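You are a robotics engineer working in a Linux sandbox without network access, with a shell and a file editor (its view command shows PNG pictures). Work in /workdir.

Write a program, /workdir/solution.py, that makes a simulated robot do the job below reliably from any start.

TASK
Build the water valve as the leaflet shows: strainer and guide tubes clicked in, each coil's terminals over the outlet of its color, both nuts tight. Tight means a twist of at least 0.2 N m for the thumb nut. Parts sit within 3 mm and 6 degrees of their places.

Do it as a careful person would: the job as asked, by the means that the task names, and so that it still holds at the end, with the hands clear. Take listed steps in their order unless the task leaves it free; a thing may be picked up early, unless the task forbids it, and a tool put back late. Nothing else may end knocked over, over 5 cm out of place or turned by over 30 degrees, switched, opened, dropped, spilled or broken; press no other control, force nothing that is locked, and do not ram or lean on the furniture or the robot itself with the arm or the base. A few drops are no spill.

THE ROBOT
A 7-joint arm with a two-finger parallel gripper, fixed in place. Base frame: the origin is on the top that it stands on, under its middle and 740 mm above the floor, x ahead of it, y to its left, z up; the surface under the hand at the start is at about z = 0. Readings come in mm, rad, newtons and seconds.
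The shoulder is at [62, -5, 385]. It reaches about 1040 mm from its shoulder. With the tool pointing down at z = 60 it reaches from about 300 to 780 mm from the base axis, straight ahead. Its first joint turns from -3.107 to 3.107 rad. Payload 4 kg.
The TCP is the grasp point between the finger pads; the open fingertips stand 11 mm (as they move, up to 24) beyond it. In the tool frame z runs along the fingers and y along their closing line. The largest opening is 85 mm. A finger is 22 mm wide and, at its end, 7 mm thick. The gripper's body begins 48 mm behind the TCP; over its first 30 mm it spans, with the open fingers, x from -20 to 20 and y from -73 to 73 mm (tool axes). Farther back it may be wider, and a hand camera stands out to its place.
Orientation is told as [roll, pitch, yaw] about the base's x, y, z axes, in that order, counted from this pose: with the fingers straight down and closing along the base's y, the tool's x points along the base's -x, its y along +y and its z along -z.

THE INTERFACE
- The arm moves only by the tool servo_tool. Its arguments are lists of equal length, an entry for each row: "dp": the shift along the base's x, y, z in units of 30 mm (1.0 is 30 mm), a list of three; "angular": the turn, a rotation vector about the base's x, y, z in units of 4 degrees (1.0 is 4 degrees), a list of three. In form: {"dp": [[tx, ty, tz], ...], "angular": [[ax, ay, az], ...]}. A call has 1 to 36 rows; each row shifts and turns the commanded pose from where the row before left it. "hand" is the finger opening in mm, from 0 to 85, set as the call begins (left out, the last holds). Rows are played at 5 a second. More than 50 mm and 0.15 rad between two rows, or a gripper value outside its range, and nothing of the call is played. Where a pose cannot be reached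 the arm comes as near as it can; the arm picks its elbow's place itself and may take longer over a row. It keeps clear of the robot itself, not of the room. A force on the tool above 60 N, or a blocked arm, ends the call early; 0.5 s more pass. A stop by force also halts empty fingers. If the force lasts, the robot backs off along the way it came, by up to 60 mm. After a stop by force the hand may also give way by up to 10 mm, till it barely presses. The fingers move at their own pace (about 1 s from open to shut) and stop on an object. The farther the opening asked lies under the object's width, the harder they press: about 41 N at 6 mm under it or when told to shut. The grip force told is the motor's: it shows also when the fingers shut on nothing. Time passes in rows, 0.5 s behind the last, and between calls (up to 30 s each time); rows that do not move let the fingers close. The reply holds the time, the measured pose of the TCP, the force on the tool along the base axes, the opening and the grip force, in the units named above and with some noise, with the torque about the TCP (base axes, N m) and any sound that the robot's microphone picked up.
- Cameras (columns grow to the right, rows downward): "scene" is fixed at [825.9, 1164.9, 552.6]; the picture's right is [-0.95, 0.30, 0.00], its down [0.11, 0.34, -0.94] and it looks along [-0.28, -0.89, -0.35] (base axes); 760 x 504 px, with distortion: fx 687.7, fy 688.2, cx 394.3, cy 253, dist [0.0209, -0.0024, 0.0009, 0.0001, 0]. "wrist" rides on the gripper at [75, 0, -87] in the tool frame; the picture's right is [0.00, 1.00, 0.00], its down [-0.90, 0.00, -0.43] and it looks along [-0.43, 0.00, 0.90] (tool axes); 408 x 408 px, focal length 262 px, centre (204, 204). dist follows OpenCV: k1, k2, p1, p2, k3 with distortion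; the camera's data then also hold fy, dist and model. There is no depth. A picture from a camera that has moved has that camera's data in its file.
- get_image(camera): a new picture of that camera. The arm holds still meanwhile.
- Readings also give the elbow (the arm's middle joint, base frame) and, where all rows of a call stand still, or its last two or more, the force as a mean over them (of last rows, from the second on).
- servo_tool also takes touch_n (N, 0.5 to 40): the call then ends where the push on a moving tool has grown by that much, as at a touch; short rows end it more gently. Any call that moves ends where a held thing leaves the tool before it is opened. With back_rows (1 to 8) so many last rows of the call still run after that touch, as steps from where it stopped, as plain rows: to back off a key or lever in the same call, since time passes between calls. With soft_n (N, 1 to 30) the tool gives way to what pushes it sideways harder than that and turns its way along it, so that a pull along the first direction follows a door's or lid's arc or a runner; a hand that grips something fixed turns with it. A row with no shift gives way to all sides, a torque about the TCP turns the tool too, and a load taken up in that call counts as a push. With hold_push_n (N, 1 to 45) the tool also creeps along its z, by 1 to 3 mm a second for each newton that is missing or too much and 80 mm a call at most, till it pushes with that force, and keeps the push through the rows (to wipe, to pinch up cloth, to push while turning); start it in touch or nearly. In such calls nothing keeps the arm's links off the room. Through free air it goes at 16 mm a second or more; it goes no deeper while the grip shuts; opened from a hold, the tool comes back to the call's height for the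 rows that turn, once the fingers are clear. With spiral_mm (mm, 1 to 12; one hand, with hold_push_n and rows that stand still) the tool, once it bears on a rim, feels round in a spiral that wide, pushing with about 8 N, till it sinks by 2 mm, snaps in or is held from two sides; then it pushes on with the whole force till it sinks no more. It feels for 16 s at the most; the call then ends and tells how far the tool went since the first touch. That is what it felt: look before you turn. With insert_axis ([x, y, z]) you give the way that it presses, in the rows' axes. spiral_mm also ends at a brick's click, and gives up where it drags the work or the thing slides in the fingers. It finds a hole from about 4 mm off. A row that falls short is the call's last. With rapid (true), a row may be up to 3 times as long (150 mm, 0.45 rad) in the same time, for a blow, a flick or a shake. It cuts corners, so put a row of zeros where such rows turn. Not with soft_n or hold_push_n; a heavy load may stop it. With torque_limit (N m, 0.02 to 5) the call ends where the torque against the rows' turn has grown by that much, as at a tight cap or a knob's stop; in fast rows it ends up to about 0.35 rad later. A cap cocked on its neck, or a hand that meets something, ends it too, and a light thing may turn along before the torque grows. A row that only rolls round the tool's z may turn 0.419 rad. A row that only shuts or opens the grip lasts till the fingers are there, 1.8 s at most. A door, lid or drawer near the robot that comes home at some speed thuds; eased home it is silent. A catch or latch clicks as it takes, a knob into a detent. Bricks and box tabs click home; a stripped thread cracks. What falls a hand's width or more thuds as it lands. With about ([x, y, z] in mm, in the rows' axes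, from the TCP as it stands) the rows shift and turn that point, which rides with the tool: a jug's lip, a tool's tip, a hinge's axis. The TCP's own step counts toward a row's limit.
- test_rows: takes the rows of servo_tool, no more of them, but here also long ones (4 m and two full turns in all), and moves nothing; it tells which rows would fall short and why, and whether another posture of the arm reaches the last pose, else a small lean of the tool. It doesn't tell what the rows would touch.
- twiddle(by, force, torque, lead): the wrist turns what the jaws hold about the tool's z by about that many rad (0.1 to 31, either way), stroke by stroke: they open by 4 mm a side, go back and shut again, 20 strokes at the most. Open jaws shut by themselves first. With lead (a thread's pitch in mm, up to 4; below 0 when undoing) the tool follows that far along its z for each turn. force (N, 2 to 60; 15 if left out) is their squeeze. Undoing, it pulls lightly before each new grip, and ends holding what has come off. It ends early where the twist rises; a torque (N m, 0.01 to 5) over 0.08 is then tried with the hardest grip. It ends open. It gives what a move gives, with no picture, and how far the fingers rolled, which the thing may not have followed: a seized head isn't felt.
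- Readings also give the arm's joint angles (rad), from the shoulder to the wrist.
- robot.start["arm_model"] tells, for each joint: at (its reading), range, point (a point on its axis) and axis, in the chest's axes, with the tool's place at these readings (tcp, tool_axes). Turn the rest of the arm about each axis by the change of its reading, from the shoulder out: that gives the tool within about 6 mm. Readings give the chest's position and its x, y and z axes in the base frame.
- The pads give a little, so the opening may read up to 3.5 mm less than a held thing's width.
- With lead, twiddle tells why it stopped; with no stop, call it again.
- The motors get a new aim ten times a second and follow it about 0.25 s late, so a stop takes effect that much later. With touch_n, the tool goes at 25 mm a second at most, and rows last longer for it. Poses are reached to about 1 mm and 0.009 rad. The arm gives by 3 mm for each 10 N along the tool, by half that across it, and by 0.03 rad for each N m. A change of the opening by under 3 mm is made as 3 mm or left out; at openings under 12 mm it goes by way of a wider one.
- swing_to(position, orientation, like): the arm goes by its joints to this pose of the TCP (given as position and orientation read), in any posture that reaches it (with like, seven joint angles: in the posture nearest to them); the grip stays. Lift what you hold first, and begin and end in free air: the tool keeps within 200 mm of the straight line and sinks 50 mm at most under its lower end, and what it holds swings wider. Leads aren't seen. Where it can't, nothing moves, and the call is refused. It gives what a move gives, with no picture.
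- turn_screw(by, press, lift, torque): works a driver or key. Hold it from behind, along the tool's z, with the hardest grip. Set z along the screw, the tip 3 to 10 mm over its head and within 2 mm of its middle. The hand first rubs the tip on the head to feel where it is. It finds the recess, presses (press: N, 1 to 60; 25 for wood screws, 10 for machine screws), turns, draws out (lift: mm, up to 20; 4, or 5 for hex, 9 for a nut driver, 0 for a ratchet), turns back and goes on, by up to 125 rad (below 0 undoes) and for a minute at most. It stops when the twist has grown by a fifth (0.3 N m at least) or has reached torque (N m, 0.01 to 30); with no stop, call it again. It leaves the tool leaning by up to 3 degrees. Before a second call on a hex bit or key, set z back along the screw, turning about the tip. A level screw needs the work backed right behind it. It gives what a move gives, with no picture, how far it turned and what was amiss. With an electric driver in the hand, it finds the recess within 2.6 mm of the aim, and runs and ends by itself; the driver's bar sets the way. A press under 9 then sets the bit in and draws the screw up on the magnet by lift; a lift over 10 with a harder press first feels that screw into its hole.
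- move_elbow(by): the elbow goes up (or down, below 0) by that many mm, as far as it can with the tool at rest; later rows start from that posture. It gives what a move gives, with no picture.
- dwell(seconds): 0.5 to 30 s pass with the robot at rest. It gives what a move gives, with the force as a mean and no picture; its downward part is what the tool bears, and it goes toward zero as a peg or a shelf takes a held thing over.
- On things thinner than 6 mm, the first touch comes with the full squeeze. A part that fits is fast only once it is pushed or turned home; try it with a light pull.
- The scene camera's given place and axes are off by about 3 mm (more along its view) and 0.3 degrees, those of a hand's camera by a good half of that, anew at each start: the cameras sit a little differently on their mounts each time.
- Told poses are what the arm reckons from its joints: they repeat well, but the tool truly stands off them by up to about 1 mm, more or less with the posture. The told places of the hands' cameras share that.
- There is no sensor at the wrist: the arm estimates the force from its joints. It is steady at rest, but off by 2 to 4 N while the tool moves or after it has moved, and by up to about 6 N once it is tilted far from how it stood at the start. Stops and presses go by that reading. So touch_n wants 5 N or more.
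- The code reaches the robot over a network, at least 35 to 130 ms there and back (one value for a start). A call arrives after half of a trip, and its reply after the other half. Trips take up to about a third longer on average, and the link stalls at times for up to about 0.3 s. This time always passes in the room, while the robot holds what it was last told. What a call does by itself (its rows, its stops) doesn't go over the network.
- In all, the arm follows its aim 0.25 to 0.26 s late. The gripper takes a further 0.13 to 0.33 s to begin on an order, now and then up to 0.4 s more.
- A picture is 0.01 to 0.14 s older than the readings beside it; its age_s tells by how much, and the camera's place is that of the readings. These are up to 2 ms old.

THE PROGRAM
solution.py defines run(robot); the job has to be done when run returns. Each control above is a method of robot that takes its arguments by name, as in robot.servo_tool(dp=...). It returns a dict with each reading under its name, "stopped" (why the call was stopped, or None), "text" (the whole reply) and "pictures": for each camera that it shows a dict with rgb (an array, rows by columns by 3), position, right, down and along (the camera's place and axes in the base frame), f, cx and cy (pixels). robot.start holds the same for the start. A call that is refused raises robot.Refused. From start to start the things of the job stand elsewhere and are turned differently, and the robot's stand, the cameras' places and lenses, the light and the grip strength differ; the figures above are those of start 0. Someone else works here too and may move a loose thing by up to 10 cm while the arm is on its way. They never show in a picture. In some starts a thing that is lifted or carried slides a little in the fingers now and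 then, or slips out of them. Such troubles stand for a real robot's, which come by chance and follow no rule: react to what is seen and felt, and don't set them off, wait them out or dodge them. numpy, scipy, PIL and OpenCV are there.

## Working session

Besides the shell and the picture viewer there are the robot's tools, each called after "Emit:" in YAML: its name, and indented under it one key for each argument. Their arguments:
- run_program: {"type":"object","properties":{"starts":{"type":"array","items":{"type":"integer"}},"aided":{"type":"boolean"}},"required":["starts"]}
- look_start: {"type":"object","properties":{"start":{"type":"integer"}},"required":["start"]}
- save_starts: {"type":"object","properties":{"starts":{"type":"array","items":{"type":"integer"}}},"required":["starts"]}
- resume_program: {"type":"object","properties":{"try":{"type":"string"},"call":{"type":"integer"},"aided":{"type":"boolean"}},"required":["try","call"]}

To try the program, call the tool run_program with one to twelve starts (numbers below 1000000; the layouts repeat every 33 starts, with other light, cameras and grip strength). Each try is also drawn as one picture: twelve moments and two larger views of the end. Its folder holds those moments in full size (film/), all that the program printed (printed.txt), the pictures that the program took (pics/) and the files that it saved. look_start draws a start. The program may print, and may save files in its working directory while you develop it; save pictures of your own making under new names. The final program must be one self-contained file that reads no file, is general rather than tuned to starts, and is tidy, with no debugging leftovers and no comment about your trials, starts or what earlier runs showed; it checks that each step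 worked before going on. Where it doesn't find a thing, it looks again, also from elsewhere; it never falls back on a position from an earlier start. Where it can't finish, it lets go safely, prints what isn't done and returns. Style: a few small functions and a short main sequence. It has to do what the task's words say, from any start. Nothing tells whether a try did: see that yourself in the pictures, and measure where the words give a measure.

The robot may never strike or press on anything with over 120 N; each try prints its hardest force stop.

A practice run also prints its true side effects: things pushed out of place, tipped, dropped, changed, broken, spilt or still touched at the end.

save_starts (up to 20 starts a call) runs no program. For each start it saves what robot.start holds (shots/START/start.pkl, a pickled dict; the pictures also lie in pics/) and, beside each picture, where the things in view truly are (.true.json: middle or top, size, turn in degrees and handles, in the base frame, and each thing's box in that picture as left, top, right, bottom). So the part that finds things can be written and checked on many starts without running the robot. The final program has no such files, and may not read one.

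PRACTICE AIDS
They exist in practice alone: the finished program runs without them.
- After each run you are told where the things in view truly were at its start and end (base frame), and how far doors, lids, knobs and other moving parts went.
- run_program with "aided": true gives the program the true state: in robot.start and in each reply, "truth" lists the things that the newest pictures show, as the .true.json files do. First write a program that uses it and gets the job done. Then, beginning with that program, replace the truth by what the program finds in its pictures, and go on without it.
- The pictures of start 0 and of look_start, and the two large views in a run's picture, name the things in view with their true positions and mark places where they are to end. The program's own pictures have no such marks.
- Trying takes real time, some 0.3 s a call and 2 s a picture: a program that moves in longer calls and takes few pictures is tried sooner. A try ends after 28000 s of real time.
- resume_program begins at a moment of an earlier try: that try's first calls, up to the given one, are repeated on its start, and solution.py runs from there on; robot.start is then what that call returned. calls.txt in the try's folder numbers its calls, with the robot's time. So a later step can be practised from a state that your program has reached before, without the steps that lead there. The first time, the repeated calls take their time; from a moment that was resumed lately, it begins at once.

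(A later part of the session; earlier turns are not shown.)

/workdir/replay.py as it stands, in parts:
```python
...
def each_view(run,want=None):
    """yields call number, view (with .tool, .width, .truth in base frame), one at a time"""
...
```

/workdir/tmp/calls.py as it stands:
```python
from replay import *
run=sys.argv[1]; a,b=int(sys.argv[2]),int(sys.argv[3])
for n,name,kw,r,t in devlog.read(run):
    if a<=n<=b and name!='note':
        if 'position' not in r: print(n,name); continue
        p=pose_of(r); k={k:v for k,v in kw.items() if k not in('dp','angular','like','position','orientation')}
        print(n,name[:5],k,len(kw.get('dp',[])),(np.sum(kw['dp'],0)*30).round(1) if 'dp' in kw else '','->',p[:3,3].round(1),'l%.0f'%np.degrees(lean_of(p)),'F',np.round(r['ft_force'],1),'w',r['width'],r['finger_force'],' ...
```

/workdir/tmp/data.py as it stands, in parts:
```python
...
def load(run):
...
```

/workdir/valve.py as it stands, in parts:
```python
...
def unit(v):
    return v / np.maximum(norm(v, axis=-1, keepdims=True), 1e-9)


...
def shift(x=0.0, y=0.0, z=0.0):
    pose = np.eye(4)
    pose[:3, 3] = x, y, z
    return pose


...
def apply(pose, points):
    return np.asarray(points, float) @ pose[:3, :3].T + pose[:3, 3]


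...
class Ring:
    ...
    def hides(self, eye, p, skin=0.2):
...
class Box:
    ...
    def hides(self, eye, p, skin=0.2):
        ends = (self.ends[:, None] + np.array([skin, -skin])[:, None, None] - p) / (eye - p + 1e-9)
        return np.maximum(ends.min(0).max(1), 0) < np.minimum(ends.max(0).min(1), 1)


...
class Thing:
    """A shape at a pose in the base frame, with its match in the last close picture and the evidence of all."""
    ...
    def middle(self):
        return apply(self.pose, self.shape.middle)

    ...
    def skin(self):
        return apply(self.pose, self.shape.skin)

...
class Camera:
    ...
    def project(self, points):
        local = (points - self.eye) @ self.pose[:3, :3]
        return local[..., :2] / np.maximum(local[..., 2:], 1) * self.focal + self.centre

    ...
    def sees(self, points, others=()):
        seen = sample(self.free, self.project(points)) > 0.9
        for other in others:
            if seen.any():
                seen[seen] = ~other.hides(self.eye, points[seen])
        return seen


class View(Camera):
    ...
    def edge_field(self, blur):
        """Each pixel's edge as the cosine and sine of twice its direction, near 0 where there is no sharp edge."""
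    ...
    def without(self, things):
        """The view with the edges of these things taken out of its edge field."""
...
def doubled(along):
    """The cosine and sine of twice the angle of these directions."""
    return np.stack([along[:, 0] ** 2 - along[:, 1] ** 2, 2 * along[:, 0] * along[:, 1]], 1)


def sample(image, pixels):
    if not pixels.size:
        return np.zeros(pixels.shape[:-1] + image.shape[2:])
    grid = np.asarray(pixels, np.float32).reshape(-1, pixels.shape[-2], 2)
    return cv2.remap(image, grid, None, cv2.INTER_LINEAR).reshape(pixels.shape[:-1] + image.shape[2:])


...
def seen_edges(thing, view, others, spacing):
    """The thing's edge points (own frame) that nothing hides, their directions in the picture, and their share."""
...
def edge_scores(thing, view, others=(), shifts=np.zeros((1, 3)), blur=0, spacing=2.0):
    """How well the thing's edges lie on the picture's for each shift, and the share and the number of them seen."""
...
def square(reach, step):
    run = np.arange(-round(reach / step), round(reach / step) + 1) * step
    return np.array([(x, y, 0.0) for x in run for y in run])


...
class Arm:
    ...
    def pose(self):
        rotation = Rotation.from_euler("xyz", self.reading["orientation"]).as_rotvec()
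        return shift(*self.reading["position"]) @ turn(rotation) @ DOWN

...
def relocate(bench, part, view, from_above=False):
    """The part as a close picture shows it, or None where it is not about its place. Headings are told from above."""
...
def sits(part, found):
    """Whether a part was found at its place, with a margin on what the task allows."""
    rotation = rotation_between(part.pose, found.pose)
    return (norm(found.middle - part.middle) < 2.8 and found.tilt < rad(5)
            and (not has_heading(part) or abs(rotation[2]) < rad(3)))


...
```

```bash
cd /workdir && for s in 80 84 91 98; do echo == $s; grep -B9 -A12 "does not sit right" runs/025_start$s/dev.txt | cut -c1-200; done | head -100
```

```text
== 80
[329 618s] took green coil w 30.0 f 37.9 off [-0.5 -0.3  0.4]
[329 618s] carry swings 1 top 200
[333 628s] sight green coil moved [-0.3 -0.1  1.7] [-0.6 -0.3 -1.3] w 30.0 score 0.57 | true [-1.  4.  1.] t0
[335 631s] lowered [ 1.4  0.2 -1. ] [ 0.  -0.1  0.2] F [4.3, -0.1, 1.6] w 30.0 37.2
[338 634s] relocate green coil[ 249. -245.   62.] t0 -> [ 0.6 -0.3 -0.1] [ 0.  0. -3.] t0 score 0.53 | true [0. 4. 0.] t0
[342 640s] relocate green coil[ 249. -245.   62.] t0 -> [ 0.4 -0.2 -0.1] [ 0.  0. -5.] t0 score 0.54 | true [0. 4. 0.] t0
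[345 647s] relocate green coil[ 249. -245.   62.] t0 -> [ 0.1 -0.  -0. ] [ 0.  0. -5.] t0 score 0.58 | true [ 1.  4. -0.] t0
[348 654s] relocate green coil[ 249. -245.   62.] t0 -> [ 0.3  0.  -0.1] [ 0.  0. -5.] t0 score 0.50 | true [0. 4. 0.] t0
[351 661s] relocate green coil[ 249. -245.   62.] t0 -> [ 0. -0. -0.] [ 0.  0. -5.] t0 score 0.54 | true [ 1.  4. -0.] t0
[351 661s] PRINT the green coil does not sit right
[355 665s] relocate^ green coil[ 249. -245.   62.] t0 -> [0.2 0.2 0. ] [ 0.  0. -0.] t0 score 0.30 | true [ 0.  4. -0.] t0
[355 665s] plan green coil[ 250. -245.   62.] t0 e0.23 fit 0s lean 0/0 w30/48 tcp[ 0.  0. 38.]
[359 675s] relocate green coil[ 250. -245.   62.] t0 -> [-0.1 -0.  -0.1] [ 0.  0. -0.] t0 score 0.52 | true [0. 4. 0.] t0
[362 681s] took green coil w 30.0 f 34.4 off [ 0.1  0.3 -0. ]
[362 681s] carry glide 6 rows top 135
[364 683s] sight green coil moved [-0.1 -0.3 -0.1] [-0.2  0.3  0.7] w 30.0 score 0.57 | true [0. 3. 1.] t1
[366 686s] lowered [0.2 0.3 0.1] [-0.1  0.1  0.1] F [0.2, 1.3, 4.6] w 30.0 34.2
[369 689s] relocate green coil[ 249. -245.   62.] t0 -> [ 0.7  0.2 -0.1] [0. 0. 1.] t0 score 0.47 | true [-0.  4.  0.] t0
[369 689s] === STEP brown coil (46.0, 0, 48.3)
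[374 698s] relocate^ brown coil[241. -92.  14.] t0 -> [-0.3  0.1  0. ] [ 0.  0. -4.] t0 score 0.67 | true [1. 3. 0.] t0
[374 698s] plan brown coil[241. -92.  14.] t0 e0.60 fit 0s lean 10/10 w30/48 tcp[-3.  0. 40.]
[378 710s] relocate brown coil[241. -92.  14.] t0 -> [-0.   0.1 -0.1] [ 0.  0. -0.] t0 score 0.70 | true [1. 3. 0.] t0
== 84
[263 471s] carry glide 31 rows top 138
[265 478s] sight blue coil moved [0.  0.7 0.1] [ 0.7  0.1 -1.6] w 30.0 score 0.37 | true [-3.  4.  1.] t1
[267 481s]     servo_tool {'touch_n': 7} -> stopped in row 1: the force on the tool changed by as much as was asked
[267 481s] lowered [-0.4  0.1  0.7] [-0.2  0.  -0.1] F [-0.4, 0.5, 0.3] w 30.0 23.1
[270 484s] relocate blue coil[560. 141.  62.] t0 -> [-0.9 -0.8 -0.1] [ 0.  0. -6.] t0 score 0.34 | true [-2.  4.  0.] t0
[274 490s] relocate blue coil[560. 141.  62.] t0 -> [-0.  -0.4 -0.1] [ 0.  0. -4.] t0 score 0.55 | true [-3.  4.  0.] t0
[277 497s] relocate blue coil[560. 141.  62.] t0 -> [ 0.3 -0.5 -0.1] [ 0.  0. -4.] t0 score 0.58 | true [-3.  4.  0.] t0
[280 504s] relocate blue coil[560. 141.  62.] t0 -> [-0.3 -0.1 -0.1] [ 0.  0. -4.] t0 score 0.68 | true [-3.  4.  0.] t0
[283 511s] relocate blue coil[560. 141.  62.] t0 -> [ 0.2 -0.2 -0.2] [ 0.  0. -4.] t0 score 0.58 | true [-3.  4.  0.] t0
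[283 511s] PRINT the blue coil does not sit right
[286 513s] relocate^ blue coil[560. 141.  62.] t0 -> [ 0.4  0.4 -0.1] [ 0.  0. -1.] t0 score 0.27 | true [-3.  3.  0.] t0
[286 513s] plan blue coil[560. 142.  62.] t0 e0.20 fit 0s lean 0/0 w30/48 tcp[ 0.  0. 38.]
[290 519s] relocate blue coil[560. 142.  62.] t0 -> [-0.2 -0.  -0.2] [0. 0. 0.] t0 score 0.51 | true [-3.  3.  0.] t0
[293 524s] took blue coil w 30.0 f 24.1 off [-0.6  0.8 -0.2]
[293 524s] carry glide 6 rows top 135
[295 526s] sight blue coil moved [-0.  -0.6  2.1] [0.  2.4 1. ] w 30.0 score 0.63 | true [-4.  3.  2.] t1
[297 530s] lowered [-0.1  0.  -1.6] [-0.1  0.  -0. ] F [0.6, 0.8, 3.2] w 30.0 23.9
[300 532s] relocate blue coil[560. 141.  62.] t0 -> [ 0.4  0.  -0.2] [0. 0. 2.] t0 score 0.55 | true [-4.  4.  0.] t0
[300 532s] === STEP green coil (0.0, 0, 48.3)
[304 537s] relocate^ green coil[556. -49.  14.] t0 -> [ 0.1  0.3 -0. ] [  -0.   -0. -109.] t0 score 0.68 | true [-2.  4.  0.] t0
[304 537s] plan green coil[556. -49.  14.] t0 e0.60 fit 0s lean 0/0 w30/48 tcp[ 0.  0. 38.]
[308 543s] relocate green coil[556. -49.  14.] t0 -> [ 0.2 -0.2 -0.1] [0. 0. 0.] t0 score 0.63 | true [-2.  4.  0.] t0
== 91
[322 584s] carry swings 1 top 200
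[326 592s] sight blue coil moved [ 0.  -0.4 -0. ] [-2.2 -0.   3.8] w 30.1 score 0.49 | true [-3.  2.  0.] t0
[328 596s]     servo_tool {'touch_n': 7} -> stopped in row 1: the force on the tool changed by as much as was asked
[328 596s] lowered [0.4 0.4 1.6] [-0.   0.1  0. ] F [-2.8, 1.0, 0.0] w 30.1 26.0
[331 598s] relocate blue coil[382. -35.  62.] t0 -> None | true [-2.  3. -0.] t0
[335 605s] relocate blue coil[382. -35.  62.] t0 -> [ 0.5  0.8 -0.2] [0. 0. 5.] t0 score 0.54 | true [-2.  2.  0.] t0
[338 612s] relocate blue coil[382. -35.  62.] t0 -> [ 0.2  0.4 -0.1] [0. 0. 4.] t0 score 0.56 | true [-2.  2.  0.] t0
[341 619s] relocate blue coil[382. -35.  62.] t0 -> [-0.1  0.5 -0.1] [0. 0. 4.] t0 score 0.64 | true [-2.  2.  0.] t0
[344 626s] relocate blue coil[382. -35.  62.] t0 -> [ 0.3  0.8 -0.2] [0. 0. 4.] t0 score 0.57 | true [-2.  2.  0.] t0
[344 626s] PRINT the blue coil does not sit right
[348 630s] relocate^ blue coil[382. -34.  62.] t0 -> [-0.1  0.4 -0. ] [0. 0. 0.] t0 score 0.38 | true [-2.  2.  0.] t0
[348 630s] plan blue coil[382. -34.  62.] t0 e0.32 fit 0s lean 0/0 w30/48 tcp[ 0.  0. 38.]
[352 636s] relocate blue coil[382. -34.  62.] t0 -> [ 0.7 -0.3 -0.1] [0. 0. 0.] t0 score 0.54 | true [-2.  2.  0.] t0
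[355 641s] took blue coil w 30.1 f 25.7 off [-0.5 -1.  -0.1]
[355 641s] carry glide 6 rows top 135
[357 643s] sight blue coil moved [-0.2  1.   0.2] [0.1 0.  0.1] w 30.1 score 0.60 | true [-2.  2.  1.] t0
[359 647s]     servo_tool {'touch_n': 7} -> stopped in row 1: the force on the tool changed by as much as was asked
[359 647s] lowered [ 0.3  0.2 -1. ] [ 0.   0.2 -0. ] F [-0.9, -0.6, 0.1] w 30.1 25.8
[362 649s] relocate blue coil[382. -35.  62.] t0 -> [-0.1  0.  -0.2] [0. 0. 0.] t0 score 0.52 | true [-2.  3.  0.] t0
[362 649s] === STEP green coil (0.0, 0, 48.3)
[367 656s] relocate^ green coil[ 103. -283.   14.] t0 -> [ 1.   1.1 -0.1] [ 0.  0. -4.] t0 score 0.67 | true [-1.  3.  0.] t0
[367 656s] plan green coil[ 104. -282.   14.] t0 e0.60 fit 1s lean 0/0 w30/48 tcp[ 0.  0. 38.]
== 98
[338 626s] took brown coil w 30.0 f 32.1 off [ 0.2  0.1 -0.1]
[338 626s] carry swings 1 top 200
[342 638s] sight brown coil moved [-0.7 -0.2  0.1] [-0.1  1.  -4.1] w 29.2 score 0.54 | true [-3. -0. -0.] t1
[344 641s] lowered [ 0.1  0.5 -0. ] [ 0.2 -0.2 -0.1] F [-1.3, 2.5, 2.1] w 29.2 30.0
[347 643s] relocate brown coil[245. 253.  62.] t0 -> [ 0.1  0.2 -0.2] [0. 0. 7.] t0 score 0.50 | true [-3.  0.  0.] t0
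[350 651s] relocate brown coil[245. 253.  62.] t0 -> [ 0.2  0.8 -0.1] [0. 0. 8.] t0 score 0.56 | true [-3. -0.  0.] t0
[353 658s] relocate brown coil[245. 253.  62.] t0 -> [-0.1  0.2  0. ] [0. 0. 7.] t0 score 0.48 | true [-3.  0. -0.] t0
[356 665s] relocate brown coil[245. 253.  62.] t0 -> [-0.1  0.2 -0.1] [0. 0. 6.] t0 score 0.59 | true [-3.  0.  0.] t0
[359 672s] relocate brown coil[245. 253.  62.] t0 -> [-0.   0.7 -0.1] [0. 0. 8.] t0 score 0.59 | true [-3. -0.  0.] t0
[359 672s] PRINT the brown coil does not sit right
[362 675s] relocate^ brown coil[245. 254.  62.] t0 -> None | true [-3.  0.  0.] t0
[362 675s] PRINT the brown coil is not where it was seen
[392 734s] surveyed 139s missing {'brown coil': 1} []
[399 767s] surveyed 105s missing {} ['brown coil[245. 253.  62.] t0 e0.60']
[402 793s] relocate^ brown coil[245. 253.  62.] t0 -> None | true [-3.  1. -0.] t0
[402 793s] PRINT the brown coil is not where it was seen
[422 906s] surveyed 230s missing {} ['brown coil[245. 253.  62.] t0 e0.18']
[425 923s] relocate^ brown coil[245. 253.  62.] t0 -> [ 0.3  0.2 -0. ] [ 0.  0. -4.] t0 score 0.25 | true [-3.  0. -0.] t0
[425 923s] plan brown coil[245. 254.  62.] t0 e0.20 fit 0s lean 0/0 w30/48 tcp[ 0.  0. 38.]
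[429 947s] relocate brown coil[245. 254.  62.] t0 -> [-0.6 -0.1 -0.1] [0. 0. 1.] t0 score 0.51 | true [-2.  1.  0.] t0
[432 954s] took brown coil w 30.0 f 32.7 off [-0.4 -0.1  0.3]
[432 954s] carry glide 6 rows top 134
```

```bash
cd /workdir && export PYTHONPATH=$PYTHONPATH:tmp && cat tmp/v.py replay.py devlog.py; python tmp/calls.py runs/025_start72 118 157 | cut -c1-200 | grep -i image
```

```text
from replay import *
run=sys.argv[1]; V=dict(each_view(run,set(map(int,sys.argv[2].split(","))))); ims=[]
L=devlog.read(run); S=pickle.load(open(sorted(glob.glob(f'/workdir/runs/{run}/ck_*.pkl'))[0],'rb'))
notes={}
for n,name,kw,r,t in L:
    if name=='note': notes.setdefault(n,[]).append(kw)
for n in map(int,sys.argv[2].split(',')):
    v=V[n]; th=[]
    for k in notes.get(n,[]):
        if k['tag']=='sight': th+=[Thing('valve',k['valve']),Thing(k['kind'],k['pose']@inv(k['tool']))]
        if k['tag']=='relocate': th+=[Thing(k['kind'],k['after'] if k['after'] is not None else k['before'])]
        if k['tag']=='show': th+=[Thing(*t) for t in k['things']]
    if len(sys.argv)>4: th=[]
    z=float(sys.argv[3]) if len(sys.argv)>3 else 3; im=overlay(v,th,zoom=z,step=5)
    c=(v.project(apply(v.tool,[0,0,45.]))*z).astype(int); h=210
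    y0=int(np.clip(c[1]-h,0,im.shape[0]-2*h)); x0=int(np.clip(c[0]-h,0,im.shape[1]-2*h))
    im=im[y0:y0+2*h,x0:x0+2*h].copy() if z>1.1 else im; cv2.putText(im,str(n),(4,16),0,.6,(255,255,0),2); ims.append(im)
off.save('tmp/a.png',off.grid(ims,min(len(ims),3)))
"""replay a logged run offline from a checkpoint: replay(run, call) -> arm, bench"""
import sys,os,pickle,glob,types
import dev as D, valve as M, devlog
from offv import *
class End(BaseException): pass
class Fake:
    Refused=KeyError; truth=()
    def __init__(s,L,n):
        s.L={m:(name,kw,r) for m,name,kw,r,t in L if name!='note'}; s.n=n; s.start={**s.L[0][2],**s.L[n][2]}; s.time=0
    def note(s,*a,**k): pass
    def __getattr__(s,name):
        def call(**kw):
            s.n+=1
            if s.n not in s.L or s.L[s.n][0]!=name: raise End(f'{s.n} {name} vs {s.L.get(s.n,[0])[0]}')
            r=s.L[s.n][2]; s.time=r.get('time',s.time); return r
        return call
def replay(run,n=0,quiet=False):
    R=Fake(devlog.read(run),n); D.R=R; D.F=open(os.devnull,'w') if quiet else sys.stdout; 
    if not hasattr(D,'hooked'): D.hooks(); D.hooked=1
    if not n: return R,Arm(R),None
    S=pickle.load(open(f'/workdir/runs/{run}/ck_{n:04d}.pkl','rb')); R.start=D.with_model(R.start,S); arm=Arm(R); return R,arm,D.restore(S,arm)
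def views(run,ck=None):
    """call number -> (arm pose, width, view) of all wrist pictures"""
    L=devlog.read(run); S=pickle.load(open(sorted(glob.glob(f'/workdir/runs/{run}/ck_*.pkl'))[0],'rb'))
    arm=Arm(types.SimpleNamespace(start=D.with_model(L[0][3],S))); arm.offset=S['offset']; out={}
    for n,name,kw,r,t in L:
        if 'position' in r: arm.reading=r
        if 'wrist' in r.get('pictures',{}): v=arm.view(r['pictures']['wrist']); v.tell_paints(S['wood']); v.tool=arm.pose; v.width=arm.width; out[n]=v
    return out
def each_view(run,want=None):
    """yields call number, view (with .tool, .width, .truth in base frame), one at a time"""
    L=devlog.read(run); S=pickle.load(open(sorted(glob.glob(f'/workdir/runs/{run}/ck_*.pkl'))[0],'rb'))
    arm=Arm(types.SimpleNamespace(start=D.with_model(L[0][3],S))); arm.offset=S['offset']; arm.wood=S['wood']
    for n,name,kw,r,t in L:
        if 'position' in r: arm.reading=r
        if 'wrist' in r.get('pictures',{}) and (want is None or n in want):
            v=arm.view(r['pictures']['wrist']); v.tool=arm.pose; v.width=arm.width; v.truth=r.get('truth',[]); v.valve=Thing('valve',S['valve']); yield n,v
"""dev wrapper: logs all calls and replies to log.pkl in the run folder"""
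import pickle, time
class Logged:
    def __init__(s,robot,limit=1500):
        s._r=robot; s.start=robot.start; s.Refused=robot.Refused; s._f=open('log.pkl','wb'); s.n=0; s._limit=limit; s._t0=time.time()
        s._put('start',{},robot.start)
    def _put(s,name,kw,r):
        r=dict(r); r['pictures']={c:{k:v for k,v in p.items()} for c,p in r.get('pictures',{}).items()}
        pickle.dump((s.n,name,kw,r,time.time()-s._t0),s._f); s._f.flush()
    def refused(s,name): pass
    def note(s,tag,**data):
        pickle.dump((s.n,'note',dict(tag=tag,**data),{},time.time()-s._t0),s._f); s._f.flush()
    def __getattr__(s,name):
        def call(**kw):
            if s.n>=s._limit: raise SystemExit('dev call limit')
            try: r=getattr(s._r,name)(**kw)
            except s.Refused:
                s.note('refused',name=name,kw=kw); s.refused(name); raise
            s.n+=1; s._put(name,kw,r); return r
        return call
def read(run):
    import glob
    f=open((glob.glob(f'/workdir/runs/{run}/log.pkl')+glob.glob(f'/workdir/runs/{run}*/log.pkl'))[0],'rb'); out=[]
    while True:
        try: out.append(pickle.load(f))
        except EOFError: return outTraceback (most recent call last):
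  File "/workdir/tmp/calls.py", line 3, in <module>
    for n,name,kw,r,t in devlog.read(run):
                         ~~~~~~~~~~~^^^^^
  File "/workdir/devlog.py", line 23, in read
    f=open((glob.glob(f'/workdir/runs/{run}/log.pkl')+glob.glob(f'/workdir/runs/{run}*/log.pkl'))[0],'rb'); out=[]
           ~~~~~~~~~~~~~~~~~~~~~~~~~~~~~~~~~~~~~~~~~~~~~~~~~~~~~~~~~~~~~~~~~~~~~~~~~~~~~~~~~~~~~~^^^
IndexError: list index out of range
```

```bash
cd /workdir && for r in runs/02[2345]_start*; do awk -v r=$r '/=== STEP/{k=$5" "$6} /lowered|spiral \[/{ if (k ~ /plunger|diaph/) print r, k, $0}' $r/dev.txt; done | grep -B1 spiral | cut -c1-170 | head -60
```

```text
runs/025_start72 plunger (-46.0, [122 254s] lowered [0.1 0.3 5.8] [-0.2 -0.1  0.3] F [-0.6, -1.3, 1.2] w 10.1 33.6
runs/025_start72 plunger (-46.0, [123 259s] spiral [-0.5  0.3 -9.4] [ 0.1  0.3 -0.9] F [-0.5, 1.2, 3.3] w 10.1 33.4awk: fatal: cannot open file `runs/024_start72/dev.txt' for reading: No such file or directory
```

```bash
cd /workdir && export PYTHONPATH=$PYTHONPATH:tmp && ls runs | tr '\n' ' ' | cut -c1-3000; echo; df -h /workdir | tail -1; python tmp/v.py 025_start72 120,125,130,133,136,139,154,157,172 4 raw
```

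```text
002_start1 004_start14 005_start0 006_start1 007_start1 008_start16 008_start17 008_start3 008_start30 009_start9 010_start0 011_start0 012_start0 013_start0 014_start0 015_start0 016_start0 017_start0 017_start12 017_start15 017_start19 017_start2 017_start24 017_start26 017_start3 017_start30 017_start5 017_start7 017_start9 018_start34 018_start35 018_start40 018_start42 018_start45 018_start48 018_start54 018_start57 018_start59 018_start61 018_start62 018_start63 022_start67 022_start68 022_start72 022_start75 022_start78 022_start85 022_start87 022_start90 022_start93 022_start94 022_start95 022_start98 023_start66 023_start69 023_start70 023_start72 023_start74 023_start77 023_start78 023_start79 023_start83 023_start86 023_start88 023_start98 024_start72 025_start69 025_start71 025_start72 025_start76 025_start78 025_start80 025_start82 025_start84 025_start89 025_start91 025_start97 025_start98 

/dev/vda        252G  5.4G   76G   7% /
```

View /workdir/tmp/a.png

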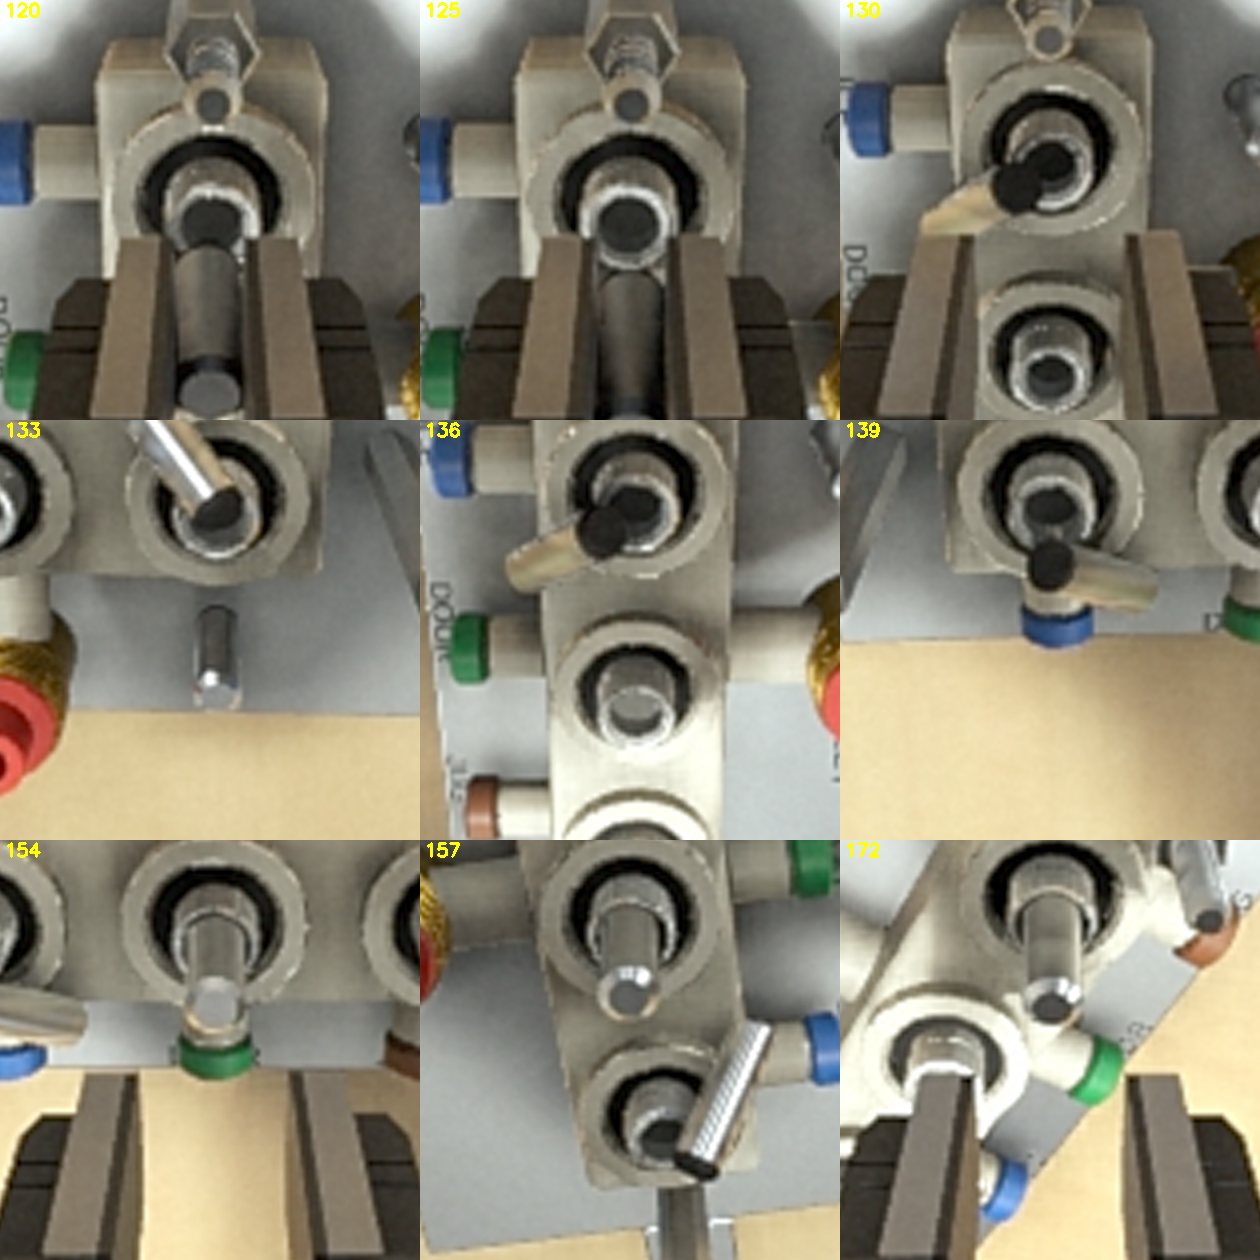

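```bash
cd /workdir && export PYTHONPATH=$PYTHONPATH:tmp && cat > tmp/pl1.py <<'E'
from replay import *
runs=[os.path.basename(r) for r in sorted(glob.glob('runs/02[235]_start*'))+sorted(glob.glob('runs/018_start*'))]
out=[]
for run in runs:
    cks=sorted(glob.glob(f'runs/{run}/ck_*.pkl'))
    if len(cks)<6: continue
    C=[(int(c[-8:-4]),pickle.load(open(c,'rb'))) for c in cks]
    nb=lambda S: len(S['built'])
    a=min([n for n,S in C if nb(S)>=2],default=None); b=min([n for n,S in C if nb(S)>=10],default=C[-1][0])
    if a is None: continue
    for n,v in each_view(run,set(range(a,b))):
        if v.width<17.5: continue
        S=[S for m,S in C if m<=n][-1]; valve=Thing('valve',S['valve'])
        built=[Thing(*t) for t in S['built']]
        for x in SEATS.values():
            p=Thing('plunger',valve.pose@shift(x,0,37))
            if norm(v.eye-p.middle)>260 or not v.sees(p.skin[::10]).mean()>.6: continue
            near=lambda t: norm((t.middle-p.middle)[:2])<3
            if not any(t.kind=='diaphragm' and near(t) for t in built) or any(t.kind=='tube' and near(t) for t in built): continue
            tr=[t for t in v.truth if 'centre' in t and norm(np.array(t['centre'])-p.middle)<45 and t['name'] in('valve plunger','guide tube')]
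            if any(t['name']=='guide tube' and norm(np.array(t['centre'])[:2]-p.middle[:2])<20 for t in tr): continue
            there=any(t['name']=='valve plunger' and norm(np.array(t['centre'])-p.middle)<3 for t in tr)
            if not there and any(t.kind=='plunger' and near(t) for t in built) and run!='025_start72': continue
            out.append((run,n,x,there,S['valve'],[(t.kind,t.pose) for t in built if not(t.kind=='plunger' and near(t))]))
    print(run,len(out),sum(o[3] for o in out),flush=True)
pickle.dump(out,open('tmp/pl1.pkl','wb'))
E
timeout 560 python tmp/pl1.py | tail -3
```

```text
018_start59 776 436
018_start62 808 456
018_start63 841 473
```

```bash
cd /workdir && export PYTHONPATH=$PYTHONPATH:tmp && cat > tmp/pl2.py <<'E'
from replay import *
out=pickle.load(open('tmp/pl1.pkl','rb')); rows=[]
for run,g in itertools.groupby(out,lambda o:o[0]):
    g=list(g)
    for n,v in each_view(run,{o[1] for o in g}):
        for _,_,x,there,vp,built in [o for o in g if o[1]==n]:
            valve=Thing('valve',vp); asm=[valve]+[Thing(*t) for t in built]; p=Thing('plunger',vp@shift(x,0,37))
            b=types.SimpleNamespace(assembly=asm+[p],loose=[],fallen=set(),views=[],besides=lambda part:asm)
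            f=relocate(b,p,v); old=f.score if f and sits(p,f) else 0
            w=v.without(asm); e,share,cnt=edge_scores(p,w,asm,square(1.5,.5))
            sh=square(1.5,.5)
            dia=[t for t in asm if t.kind=='diaphragm' and norm((t.middle-p.middle)[:2])<3][0]
            pts,along,_=seen_edges(dia,v,[t for t in asm if t is not dia],1)
            P=apply(dia.pose,pts); hid=p.hides(v.eye,P)
            sc=np.array([(sample(v.edge_field(0),v.project(P+s)[None])[0]*doubled(along)).sum(1) for s in sh])
            k=sc[:,~hid].mean(1).argmax() if (~hid).any() else 0
            ang=np.degrees(np.arccos(unit(v.eye-p.middle)[2]))
            rows.append((there,old,e.max(),share,cnt,sc[k,hid].mean() if hid.any() else np.nan,hid.sum(),sc[k,~hid].mean(),norm(v.eye-p.middle),ang,run,n,x))
pickle.dump(rows,open('tmp/pl2.pkl','wb'))
A=np.array([r[:10] for r in rows],float)
for name,i in (('old',1),('edge',2),('hidden',5),('rest',7)):
    for t in (1,0):
        m=(A[:,0]==t)&(A[:,8]<200)&(A[:,3]>.8); print(name,t,m.sum(),np.nanpercentile(A[m,i],[0,1,5,25,50,75,95,99,100]).round(2).tolist())
E
timeout 570 python tmp/pl2.py | tail -10
```

```text
old 1 332 [0.0, 0.0, 0.0, 0.31, 0.38, 0.45, 0.52, 0.57, 0.62]
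old 0 219 [0.0, 0.0, 0.0, 0.0, 0.0, 0.0, 0.0, 0.0, 0.47]
edge 1 332 [0.22, 0.23, 0.27, 0.34, 0.4, 0.46, 0.54, 0.57, 0.63]
edge 0 219 [-0.02, -0.02, 0.0, 0.05, 0.08, 0.14, 0.26, 0.43, 0.55]
hidden 1 332 [-0.42, -0.29, -0.25, -0.12, -0.01, 0.09, 0.24, 0.33, 0.46]
hidden 0 219 [0.08, 0.24, 0.51, 0.81, 0.9, 0.93, 0.96, 0.97, 0.98]
rest 1 332 [0.6, 0.62, 0.67, 0.72, 0.76, 0.79, 0.84, 0.85, 0.87]
rest 0 219 [0.54, 0.66, 0.79, 0.85, 0.87, 0.9, 0.92, 0.94, 0.96]
```

```bash
cd /workdir && python - <<'E'
import pickle,numpy as np
rows=pickle.load(open('tmp/pl2.pkl','rb'))
for r in rows:
    if r[8]<240 and r[3]>.5 and ((not r[0] and (r[5]<.6 or r[1]>0)) or (r[0] and r[5]>.3)): print(r[0],np.round(r[1:10],2).tolist(),r[10:])
E
```

```text
False [0.0, 0.06, 1.0, 114.0, 0.39, 21.0, 0.87, 159.36, 4.85] ('022_start78', 109, 0.0)
False [0.0, 0.03, 0.78, 80.0, 0.41, 29.0, 0.81, 182.61, 32.34] ('022_start78', 113, 0.0)
False [0.0, -0.0, 0.72, 63.0, 0.48, 25.0, 0.69, 210.4, 42.84] ('022_start78', 113, 46.0)
False [0.0, 0.03, 0.66, 62.0, 0.01, 7.0, 0.51, 195.47, 47.83] ('022_start78', 136, -46.0)
False [0.0, 0.11, 0.75, 78.0, 0.38, 28.0, 0.81, 182.33, 35.01] ('022_start85', 132, 46.0)
True [0.53, 0.38, 1.0, 123.0, 0.46, 23.0, 0.85, 146.96, 4.92] ('022_start85', 136, -46.0)
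False [0.0, 0.1, 0.78, 84.0, 0.47, 31.0, 0.83, 174.16, 32.78] ('022_start85', 136, 46.0)
False [0.0, 0.03, 0.74, 78.0, 0.45, 30.0, 0.71, 176.82, 39.7] ('022_start85', 144, 46.0)
False [0.0, 0.03, 0.74, 67.0, 0.43, 25.0, 0.71, 211.27, 35.67] ('022_start90', 106, 0.0)
False [0.0, -0.03, 0.79, 76.0, 0.44, 28.0, 0.76, 194.66, 30.73] ('022_start90', 121, 46.0)
False [0.0, -0.03, 0.74, 74.0, 0.52, 30.0, 0.68, 182.02, 41.44] ('022_start93', 126, 46.0)
False [0.0, 0.04, 0.75, 69.0, 0.29, 26.0, 0.72, 207.07, 35.58] ('022_start94', 88, 0.0)
False [0.0, 0.04, 0.75, 69.0, 0.4, 26.0, 0.72, 206.99, 35.59] ('022_start94', 90, 0.0)
False [0.0, 0.07, 0.8, 78.0, 0.53, 27.0, 0.84, 197.41, 28.18] ('022_start94', 105, 0.0)
False [0.0, 0.08, 1.0, 111.0, 0.49, 21.0, 0.86, 161.56, 4.68] ('022_start98', 92, 0.0)
False [0.0, 0.11, 0.79, 76.0, 0.56, 27.0, 0.84, 192.79, 29.95] ('023_start69', 120, 46.0)
False [0.0, 0.03, 0.79, 77.0, 0.57, 27.0, 0.83, 194.1, 29.61] ('023_start70', 148, 0.0)
False [0.0, 0.02, 0.75, 65.0, 0.48, 25.0, 0.78, 212.84, 37.55] ('023_start70', 148, 46.0)
False [0.0, 0.12, 0.79, 76.0, 0.52, 27.0, 0.85, 196.31, 30.62] ('023_start70', 166, 46.0)
True [0.0, 0.32, 0.82, 84.0, 0.34, 29.0, 0.75, 186.66, 21.69] ('023_start70', 235, 0.0)
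False [0.28, 0.3, 0.78, 91.0, 0.7, 31.0, 0.71, 164.13, 33.02] ('023_start72', 101, 0.0)
False [0.0, 0.11, 0.81, 95.0, 0.43, 33.0, 0.62, 163.53, 25.7] ('023_start72', 106, 0.0)
False [0.0, 0.12, 0.75, 76.0, 0.48, 27.0, 0.81, 188.07, 38.42] ('023_start72', 106, 46.0)
False [0.0, 0.02, 0.79, 76.0, 0.55, 26.0, 0.85, 198.68, 27.46] ('023_start72', 177, 46.0)
False [0.0, 0.01, 0.74, 64.0, 0.58, 24.0, 0.77, 221.7, 36.94] ('023_start72', 180, 46.0)
False [0.0, -0.01, 0.78, 75.0, 0.37, 26.0, 0.83, 198.38, 33.13] ('023_start77', 110, 46.0)
False [0.0, 0.06, 0.78, 80.0, 0.49, 29.0, 0.76, 187.09, 31.06] ('023_start77', 125, 46.0)
True [0.0, 0.26, 0.97, 97.0, 0.35, 34.0, 0.85, 181.97, 9.37] ('023_start77', 140, 0.0)
False [0.0, 0.01, 0.78, 80.0, 0.48, 29.0, 0.81, 182.84, 32.43] ('023_start78', 96, 0.0)
False [0.0, 0.0, 0.72, 63.0, 0.48, 25.0, 0.72, 210.65, 42.9] ('023_start78', 96, 46.0)
False [0.0, 0.07, 0.75, 69.0, 0.44, 26.0, 0.76, 208.66, 36.01] ('023_start78', 126, 0.0)
False [0.0, 0.04, 0.73, 63.0, 0.46, 24.0, 0.73, 222.52, 38.89] ('023_start78', 170, 46.0)
False [0.0, 0.02, 0.75, 65.0, 0.51, 25.0, 0.77, 217.19, 36.98] ('023_start78', 198, 46.0)
False [0.0, 0.03, 0.72, 56.0, 0.54, 23.0, 0.7, 236.66, 42.64] ('023_start78', 256, 46.0)
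False [0.0, 0.02, 0.74, 80.0, 0.48, 31.0, 0.72, 171.82, 41.05] ('023_start83', 211, 46.0)
False [0.0, 0.06, 0.74, 67.0, 0.49, 25.0, 0.7, 211.29, 34.51] ('023_start86', 122, 46.0)
False [0.0, 0.07, 0.8, 78.0, 0.5, 28.0, 0.87, 193.33, 28.18] ('023_start86', 157, 46.0)
False [0.0, 0.02, 0.71, 55.0, 0.57, 22.0, 0.7, 238.4, 44.25] ('023_start98', 167, -46.0)
False [0.0, 0.04, 0.75, 79.0, 0.42, 30.0, 0.75, 174.63, 40.15] ('023_start98', 172, 0.0)
False [0.0, 0.06, 0.6, 59.0, 0.4, 29.0, 0.71, 182.85, 43.11] ('023_start98', 172, 46.0)
False [0.0, -0.0, 0.75, 69.0, 0.34, 27.0, 0.77, 203.06, 34.27] ('025_start71', 110, 46.0)
False [0.0, 0.03, 0.75, 69.0, 0.41, 26.0, 0.71, 205.41, 35.08] ('025_start71', 113, 0.0)
False [0.0, 0.08, 0.79, 80.0, 0.56, 29.0, 0.87, 188.89, 26.59] ('025_start71', 116, 0.0)
False [0.0, 0.03, 0.76, 70.0, 0.55, 26.0, 0.78, 204.91, 34.48] ('025_start71', 116, 46.0)
False [0.0, 0.05, 0.83, 86.0, 0.39, 29.0, 0.69, 186.7, 22.25] ('025_start72', 130, -46.0)
False [0.0, 0.02, 0.77, 71.0, 0.42, 25.0, 0.81, 207.46, 34.07] ('025_start72', 133, 46.0)
False [0.0, 0.03, 0.8, 82.0, 0.21, 29.0, 0.72, 186.99, 23.6] ('025_start72', 136, -46.0)
False [0.0, -0.0, 0.75, 69.0, 0.29, 25.0, 0.68, 209.69, 35.2] ('025_start72', 136, 0.0)
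False [0.34, 0.35, 0.82, 84.0, 0.08, 29.0, 0.87, 187.3, 23.51] ('025_start72', 139, -46.0)
False [0.0, 0.0, 0.77, 71.0, 0.53, 25.0, 0.8, 206.91, 33.89] ('025_start72', 139, 46.0)
False [0.0, 0.1, 0.8, 81.0, 0.14, 27.0, 0.77, 188.55, 27.83] ('025_start72', 154, -46.0)
False [0.0, 0.03, 0.74, 67.0, 0.06, 25.0, 0.47, 210.49, 34.85] ('025_start72', 157, -46.0)
True [0.45, 0.52, 1.0, 107.0, 0.38, 19.0, 0.85, 171.34, 5.13] ('025_start76', 142, -46.0)
False [0.0, 0.04, 0.78, 80.0, 0.38, 29.0, 0.8, 182.34, 32.53] ('025_start78', 100, 0.0)
False [0.0, 0.03, 0.73, 65.0, 0.48, 25.0, 0.7, 210.2, 43.0] ('025_start78', 100, 46.0)
False [0.0, 0.07, 0.8, 77.0, 0.52, 27.0, 0.87, 192.12, 25.76] ('025_start78', 111, 46.0)
False [0.0, 0.03, 0.78, 90.0, 0.6, 33.0, 0.82, 160.37, 32.71] ('025_start78', 114, 0.0)
False [0.0, 0.01, 0.7, 102.0, 0.51, 41.0, 0.81, 131.85, 31.91] ('025_start78', 118, 0.0)
False [0.0, 0.05, 0.74, 68.0, 0.47, 26.0, 0.78, 205.18, 36.12] ('025_start78', 165, 0.0)
False [0.0, 0.3, 0.95, 116.0, 0.58, 54.0, 0.71, 153.19, 11.32] ('025_start80', 81, -46.0)
False [0.0, -0.0, 0.75, 69.0, 0.53, 25.0, 0.81, 208.02, 34.55] ('025_start80', 131, 46.0)
False [0.0, 0.29, 0.92, 116.0, 0.49, 56.0, 0.71, 152.52, 12.48] ('025_start82', 100, -46.0)
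False [0.0, 0.44, 1.0, 122.0, 0.4, 33.0, 0.66, 148.23, 6.36] ('025_start82', 115, -46.0)
False [0.0, 0.07, 0.75, 69.0, 0.57, 25.0, 0.78, 209.58, 35.13] ('025_start82', 135, 0.0)
False [0.0, 0.07, 0.75, 65.0, 0.45, 24.0, 0.77, 213.07, 37.02] ('025_start82', 138, 46.0)
False [0.0, 0.08, 0.78, 94.0, 0.53, 33.0, 0.82, 156.37, 29.34] ('025_start82', 146, 0.0)
False [0.0, 0.08, 0.77, 85.0, 0.39, 30.0, 0.76, 173.04, 33.78] ('025_start84', 85, -46.0)
False [0.0, 0.12, 0.73, 83.0, 0.24, 31.0, 0.64, 164.45, 41.49] ('025_start84', 100, 0.0)
False [0.0, 0.06, 0.79, 80.0, 0.54, 28.0, 0.84, 189.29, 27.96] ('025_start89', 107, 0.0)
False [0.0, 0.04, 0.74, 68.0, 0.38, 26.0, 0.77, 206.34, 35.88] ('025_start89', 107, 46.0)
False [0.0, 0.06, 0.8, 81.0, 0.45, 28.0, 0.81, 190.46, 29.11] ('025_start89', 125, 46.0)
False [0.0, 0.05, 0.79, 78.0, 0.56, 28.0, 0.83, 190.15, 28.42] ('025_start91', 144, 0.0)
False [0.0, 0.03, 0.74, 68.0, 0.55, 25.0, 0.8, 207.07, 36.14] ('025_start91', 144, 46.0)
False [0.0, 0.03, 0.75, 69.0, 0.42, 25.0, 0.68, 207.7, 35.81] ('025_start91', 147, 0.0)
False [0.0, 0.06, 0.52, 51.0, 0.37, 19.0, 0.79, 196.03, 33.41] ('025_start91', 162, 46.0)
False [0.0, 0.01, 0.75, 69.0, 0.44, 26.0, 0.73, 204.34, 34.91] ('025_start97', 113, 46.0)
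False [0.0, 0.01, 0.74, 68.0, 0.51, 25.0, 0.62, 206.05, 35.68] ('025_start97', 116, 0.0)
False [0.0, 0.08, 0.8, 78.0, 0.53, 27.0, 0.78, 191.07, 28.78] ('025_start97', 134, 46.0)
False [0.0, 0.11, 0.75, 69.0, 0.55, 25.0, 0.7, 205.86, 35.75] ('025_start97', 137, 46.0)
False [0.0, 0.03, 1.0, 111.0, 0.41, 21.0, 0.85, 159.99, 4.08] ('025_start98', 95, 0.0)
False [0.0, 0.01, 0.79, 76.0, 0.37, 27.0, 0.78, 196.06, 30.83] ('018_start34', 119, 0.0)
False [0.0, 0.02, 0.79, 76.0, 0.44, 27.0, 0.78, 195.56, 30.82] ('018_start34', 148, 0.0)
False [0.0, 0.01, 0.75, 69.0, 0.35, 25.0, 0.79, 206.94, 35.13] ('018_start34', 151, 0.0)
True [0.0, 0.28, 1.0, 109.0, 0.31, 32.0, 0.84, 168.64, 8.62] ('018_start35', 178, 46.0)
False [0.0, 0.11, 0.75, 59.0, 0.25, 23.0, 0.62, 232.8, 45.95] ('018_start59', 108, 46.0)
False [0.0, 0.05, 0.69, 66.0, 0.55, 29.0, 0.51, 187.45, 61.79] ('018_start62', 94, -46.0)
False [0.0, 0.03, 0.71, 74.0, 0.38, 30.0, 0.58, 177.05, 42.6] ('018_start62', 97, -46.0)
False [0.0, 0.0, 0.73, 66.0, 0.51, 25.0, 0.74, 210.46, 36.95] ('018_start62', 124, 46.0)
False [0.47, 0.46, 1.0, 160.0, 0.92, 51.0, 0.9, 114.13, 7.55] ('018_start63', 156, -46.0)
False [0.0, 0.21, 0.53, 50.0, -0.02, 5.0, 0.39, 198.5, 51.11] ('018_start63', 227, 46.0)
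False [0.0, 0.12, 0.53, 50.0, -0.13, 5.0, 0.37, 198.74, 51.09] ('018_start63', 229, 46.0)
```

```bash
cd /workdir && grep -B12 -A16 "is not in its place" runs/025_start82/dev.txt | cut -c1-220; grep -B8 -A6 "did not close" runs/025_start82/dev.txt | cut -c1-220;  grep -B6 -A6 "fell short" runs/025_start89/dev.txt | cut -c1-260; grep -B4 -A8 "nut is not where" runs/025_start98/dev.txt | cut -c1-220
```

```text
[115 222s] === STEP plunger (-46.0, 0, 37)
[116 224s] plan plunger[302. 122.  17.] t0 e0.60 fit 1s lean 0/0 w10/28 tcp[ 0.  0. 44.]
[119 227s] relocate plunger[302. 122.  17.] t0 -> [ 0.9  0.2 -0.1] [ 0. -2.  0.] t2 score 0.32 | true [-0. -1.  0.] t0
[122 232s] took plunger w 10.1 f 22.2 off [-0.5 -0.4 -0.3]
[122 232s] carry glide 10 rows top 104
[124 235s] sight plunger moved [ 4.  -0.1  0. ] [0.  0.3 0. ] w 10.1 score 0.32 | true [-5. -1.  1.] t1
[126 238s] lowered [ 0.5  0.1 -1.6] [ 0.   0.1 -0.2] F [1.3, -2.1, 3.2] w 10.1 22.7
[129 240s] relocate plunger[418.  72.  54.] t0 -> None | true [ 41. -56. -46.] t90
[132 249s] relocate plunger[418.  72.  54.] t0 -> None | true [ 41. -56. -46.] t90
[135 255s] relocate plunger[418.  72.  54.] t0 -> None | true [ 41. -56. -46.] t90
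[138 261s] relocate plunger[418.  72.  54.] t0 -> None | true [ 41. -56. -46.] t90
[141 268s] relocate plunger[418.  72.  54.] t0 -> None | true [ 41. -56. -46.] t90
[141 268s] PRINT the plunger is not in its place
[143 269s] surveyed 3s missing {} ['plunger[564. 141.  17.] t0 e0.60', 'plunger[618. 251.  22.] t0 e0.45', 'plunger[459.  16.   8.] t90 e0.22', 'plunger[364.  50.  39.] t0 e0.04']
[146 274s] relocate^ plunger[459.  16.   8.] t90 -> [0.2 0.1 0. ] [-0.  0.  0.] t90 score 0.55 | true [ 0. -0.  0.] t90
[146 274s] plan plunger[459.  16.   8.] t90 e0.60 tilt0 1s None
[146 274s] plan plunger[459.  16.   8.] t90 e0.60 tilt90 3s lean 5/5 w10/28 tcp[ 0. 22.  9.]
[150 287s] relocate plunger[459.  16.   8.] t90 -> [-1.  -0.4 -0.8] [ 0. -0.  1.] t90 score 0.60 | true [1. 0. 1.] t90
[153 296s] took plunger w 10.1 f 17.3 off [0.1 0.6 0.1]
[153 296s] carry glide 16 rows top 136
[155 300s] sight plunger moved [-0.3 -0.1  0. ] [-0.  -2.8  0. ] w 10.1 score 0.15 | true [1. 1. 1.] t89
[156 302s]     servo_tool {'touch_n': 6} -> stopped in row 1: the force on the tool changed by as much as was asked
[162 308s] relocate^ plunger[564. 141.  17.] t0 -> [-0.  -1.4  0.6] [-2.  1. -0.] t2 score 0.62 | true [ 0.  0. -1.] t0
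[162 308s] plan plunger[564. 140.  18.] t2 e0.60 fit 0s lean 2/0 w10/28 tcp[ 0.  0. 44.]
[166 312s] relocate plunger[564. 140.  18.] t2 -> [ 1.1  0.8 -0. ] [ 3. -2.  0.] t2 score 0.54 | true [-1. -1. -1.] t0
[169 317s] took plunger w 10.1 f 18.7 off [-0.6 -0.3  0.5]
[169 317s] carry glide 12 rows top 146
[171 320s] sight plunger moved [-1.1 -0.   0. ] [ 0.  -0.1  0. ] w 10.1 score -0.03 | true [-0.  0. -0.] t2
[173 322s] lowered [ 0.8 -0.  -1.2] [-0.1 -0.4  0.2] F [-0.4, -2.3, 2.0] w 10.1 19.3
[67 153s] sight diaphragm moved [-0.  -0.1  0. ] [-0.   0.1  0. ] w 9.4 score 0.15 | true [0. 0. 1.] t1
[69 156s]     servo_tool {'touch_n': 7} -> stopped in row 1: the force on the tool changed by as much as was asked
[69 156s] lowered [-1.1 -0.7  1. ] [ 0.1 -0.2  0.3] F [-0.1, 0.0, 2.8] w 9.4 7.9
[72 158s] relocate diaphragm[418.  72.  38.] t0 -> [-1.   0.1  0.8] [ 2. -7.  0.] t7 score 0.49 | true [0. 0. 0.] t10
[75 167s] relocate diaphragm[418.  72.  38.] t0 -> [-1.4 -0.7  0. ] [0. 0. 0.] t0 score 0.54 | true [1. 1. 1.] t10
[75 167s] === STEP diaphragm (0.0, 0, 30.3)
[76 168s] plan diaphragm[369. 283.   8.] t0 e0.60 fit 1s lean 0/0 w16/34 tcp[ 0.  0. 32.]
[80 173s] relocate diaphragm[369. 283.   8.] t0 -> [-0.4 -0.6 -0.1] [0. 0. 0.] t0 score 0.83 | true [-3. -0.  1.] t0
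[86 180s] PRINT the fingers did not close on the diaphragm
[87 180s] surveyed 2s missing {} []
[87 180s] plan diaphragm[279. 274.   8.] t0 e0.60 fit 0s lean 0/0 w16/34 tcp[ 0.  0. 32.]
[90 184s] relocate diaphragm[279. 274.   8.] t0 -> [ 0.3 -0.1 -0. ] [0. 0. 0.] t0 score 0.84 | true [-0.  0.  1.] t0
[93 189s] took diaphragm w 8.8 f 11.4 off [0.5 0.3 0.4]
[93 189s] carry glide 27 rows top 86
[95 195s] sight diaphragm moved [ 0.  -0.1  0. ] [ 0.  0. -0.] w 8.8 score 0.23 | true [0. 1. 0.] t1
[162 307s] sight tube moved [-0.7  0.2  2.1] [ 0.   0.5 -0. ] w 14.9 score 0.41 | true [-2. -0.  1.] t1
[165 311s] plan tube[ 342. -146.   13.] t103 e0.30 tilt0 1s lean 48/55 w14/32 tcp[ 0. 17. 42.]
[169 320s] relocate tube[ 342. -146.   13.] t103 -> [-1.2 -2.2 -0.5] [ 1. -1.  1.] t105 score 0.60 | true [-2.  2. -0.] t103
[172 325s] took tube w 14.9 f 33.8 off [-0.4 -0.3 -0.3]
[172 325s] carry glide 40 rows top 172
[173 330s]     servo_tool {} -> out of reach, approached as far as the arm can: row 17 (row 17: the arm would meet the robot's body; short by 5.0 mm and 0.017 rad)
[173 330s] PRINT the hand did not get where it was sent (it fell short)
[173 330s] carry glide 16 rows top 166
[175 334s] sight tube moved [-0. -0.  0.] [ 0.   0.8 -0. ] w 14.9 score 0.67 | true [-0. -0.  1.] t2
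[176 336s]     servo_tool {'touch_n': 6} -> stopped in row 1: the force on the tool changed by as much as was asked
[178 338s] plan tube[ 341. -147.   25.] t0 e0.30 fit 0s lean 0/0 w14/32 tcp[ 0.  0. 42.]
[183 346s] relocate tube[ 341. -147.   25.] t0 -> [-0.7 -1.7  0. ] [0. 0. 0.] t0 score 0.56 | true [0. 2. 0.] t0
[186 351s] took tube w 14.9 f 33.3 off [ 0.4 -0.1 -0.2]
[470 1186s] nut low 0.65 high 0.39   F [-1.5, 1.8, 0.4] w 37.2 0.0
[470 1186s] === STEP nut (84.0, 0, 79.5)
[471 1187s] plan nut[353. 122.   9.] t0 e0.60 fit 1s lean 0/0 w24/42 tcp[ 0.  0. 28.]
[474 1192s] relocate nut[353. 122.   9.] t0 -> None | true [57. -6.  0.] t0
[474 1192s] PRINT the nut is not where it was seen
[475 1193s] plan nut[410. 115.   9.] t0 e0.60 fit 0s lean 0/0 w24/42 tcp[ 0.  0. 28.]
[478 1198s] relocate nut[410. 115.   9.] t0 -> [-0.5 -0.4 -0.2] [-4.  2.  0.] t5 score 0.76 | true [0. 1. 1.] t0
[481 1203s] took nut w 24.8 f 41.5 off [-0.8 -0.5  0.5]
[481 1203s] carry glide 14 rows top 138
[483 1206s] sight nut moved [-1.3  0.4 -0.1] [0.1 0.2 0. ] w 24.8 score 0.79 | true [0. 1. 0.] t0
[485 1209s]     servo_tool {'touch_n': 7} -> stopped in row 1: the force on the tool changed by as much as was asked
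[485 1209s] lowered [-0.5  0.1  4.9] [ 0.2  0.1 -0.2] F [-1.2, 0.6, 0.3] w 24.8 41.1
[486 1274s]     twiddle {'by': 31, 'force': 20, 'torque': 0.35, 'lead': 1} -> fingers rolled: 16.232 / strokes: 6
```

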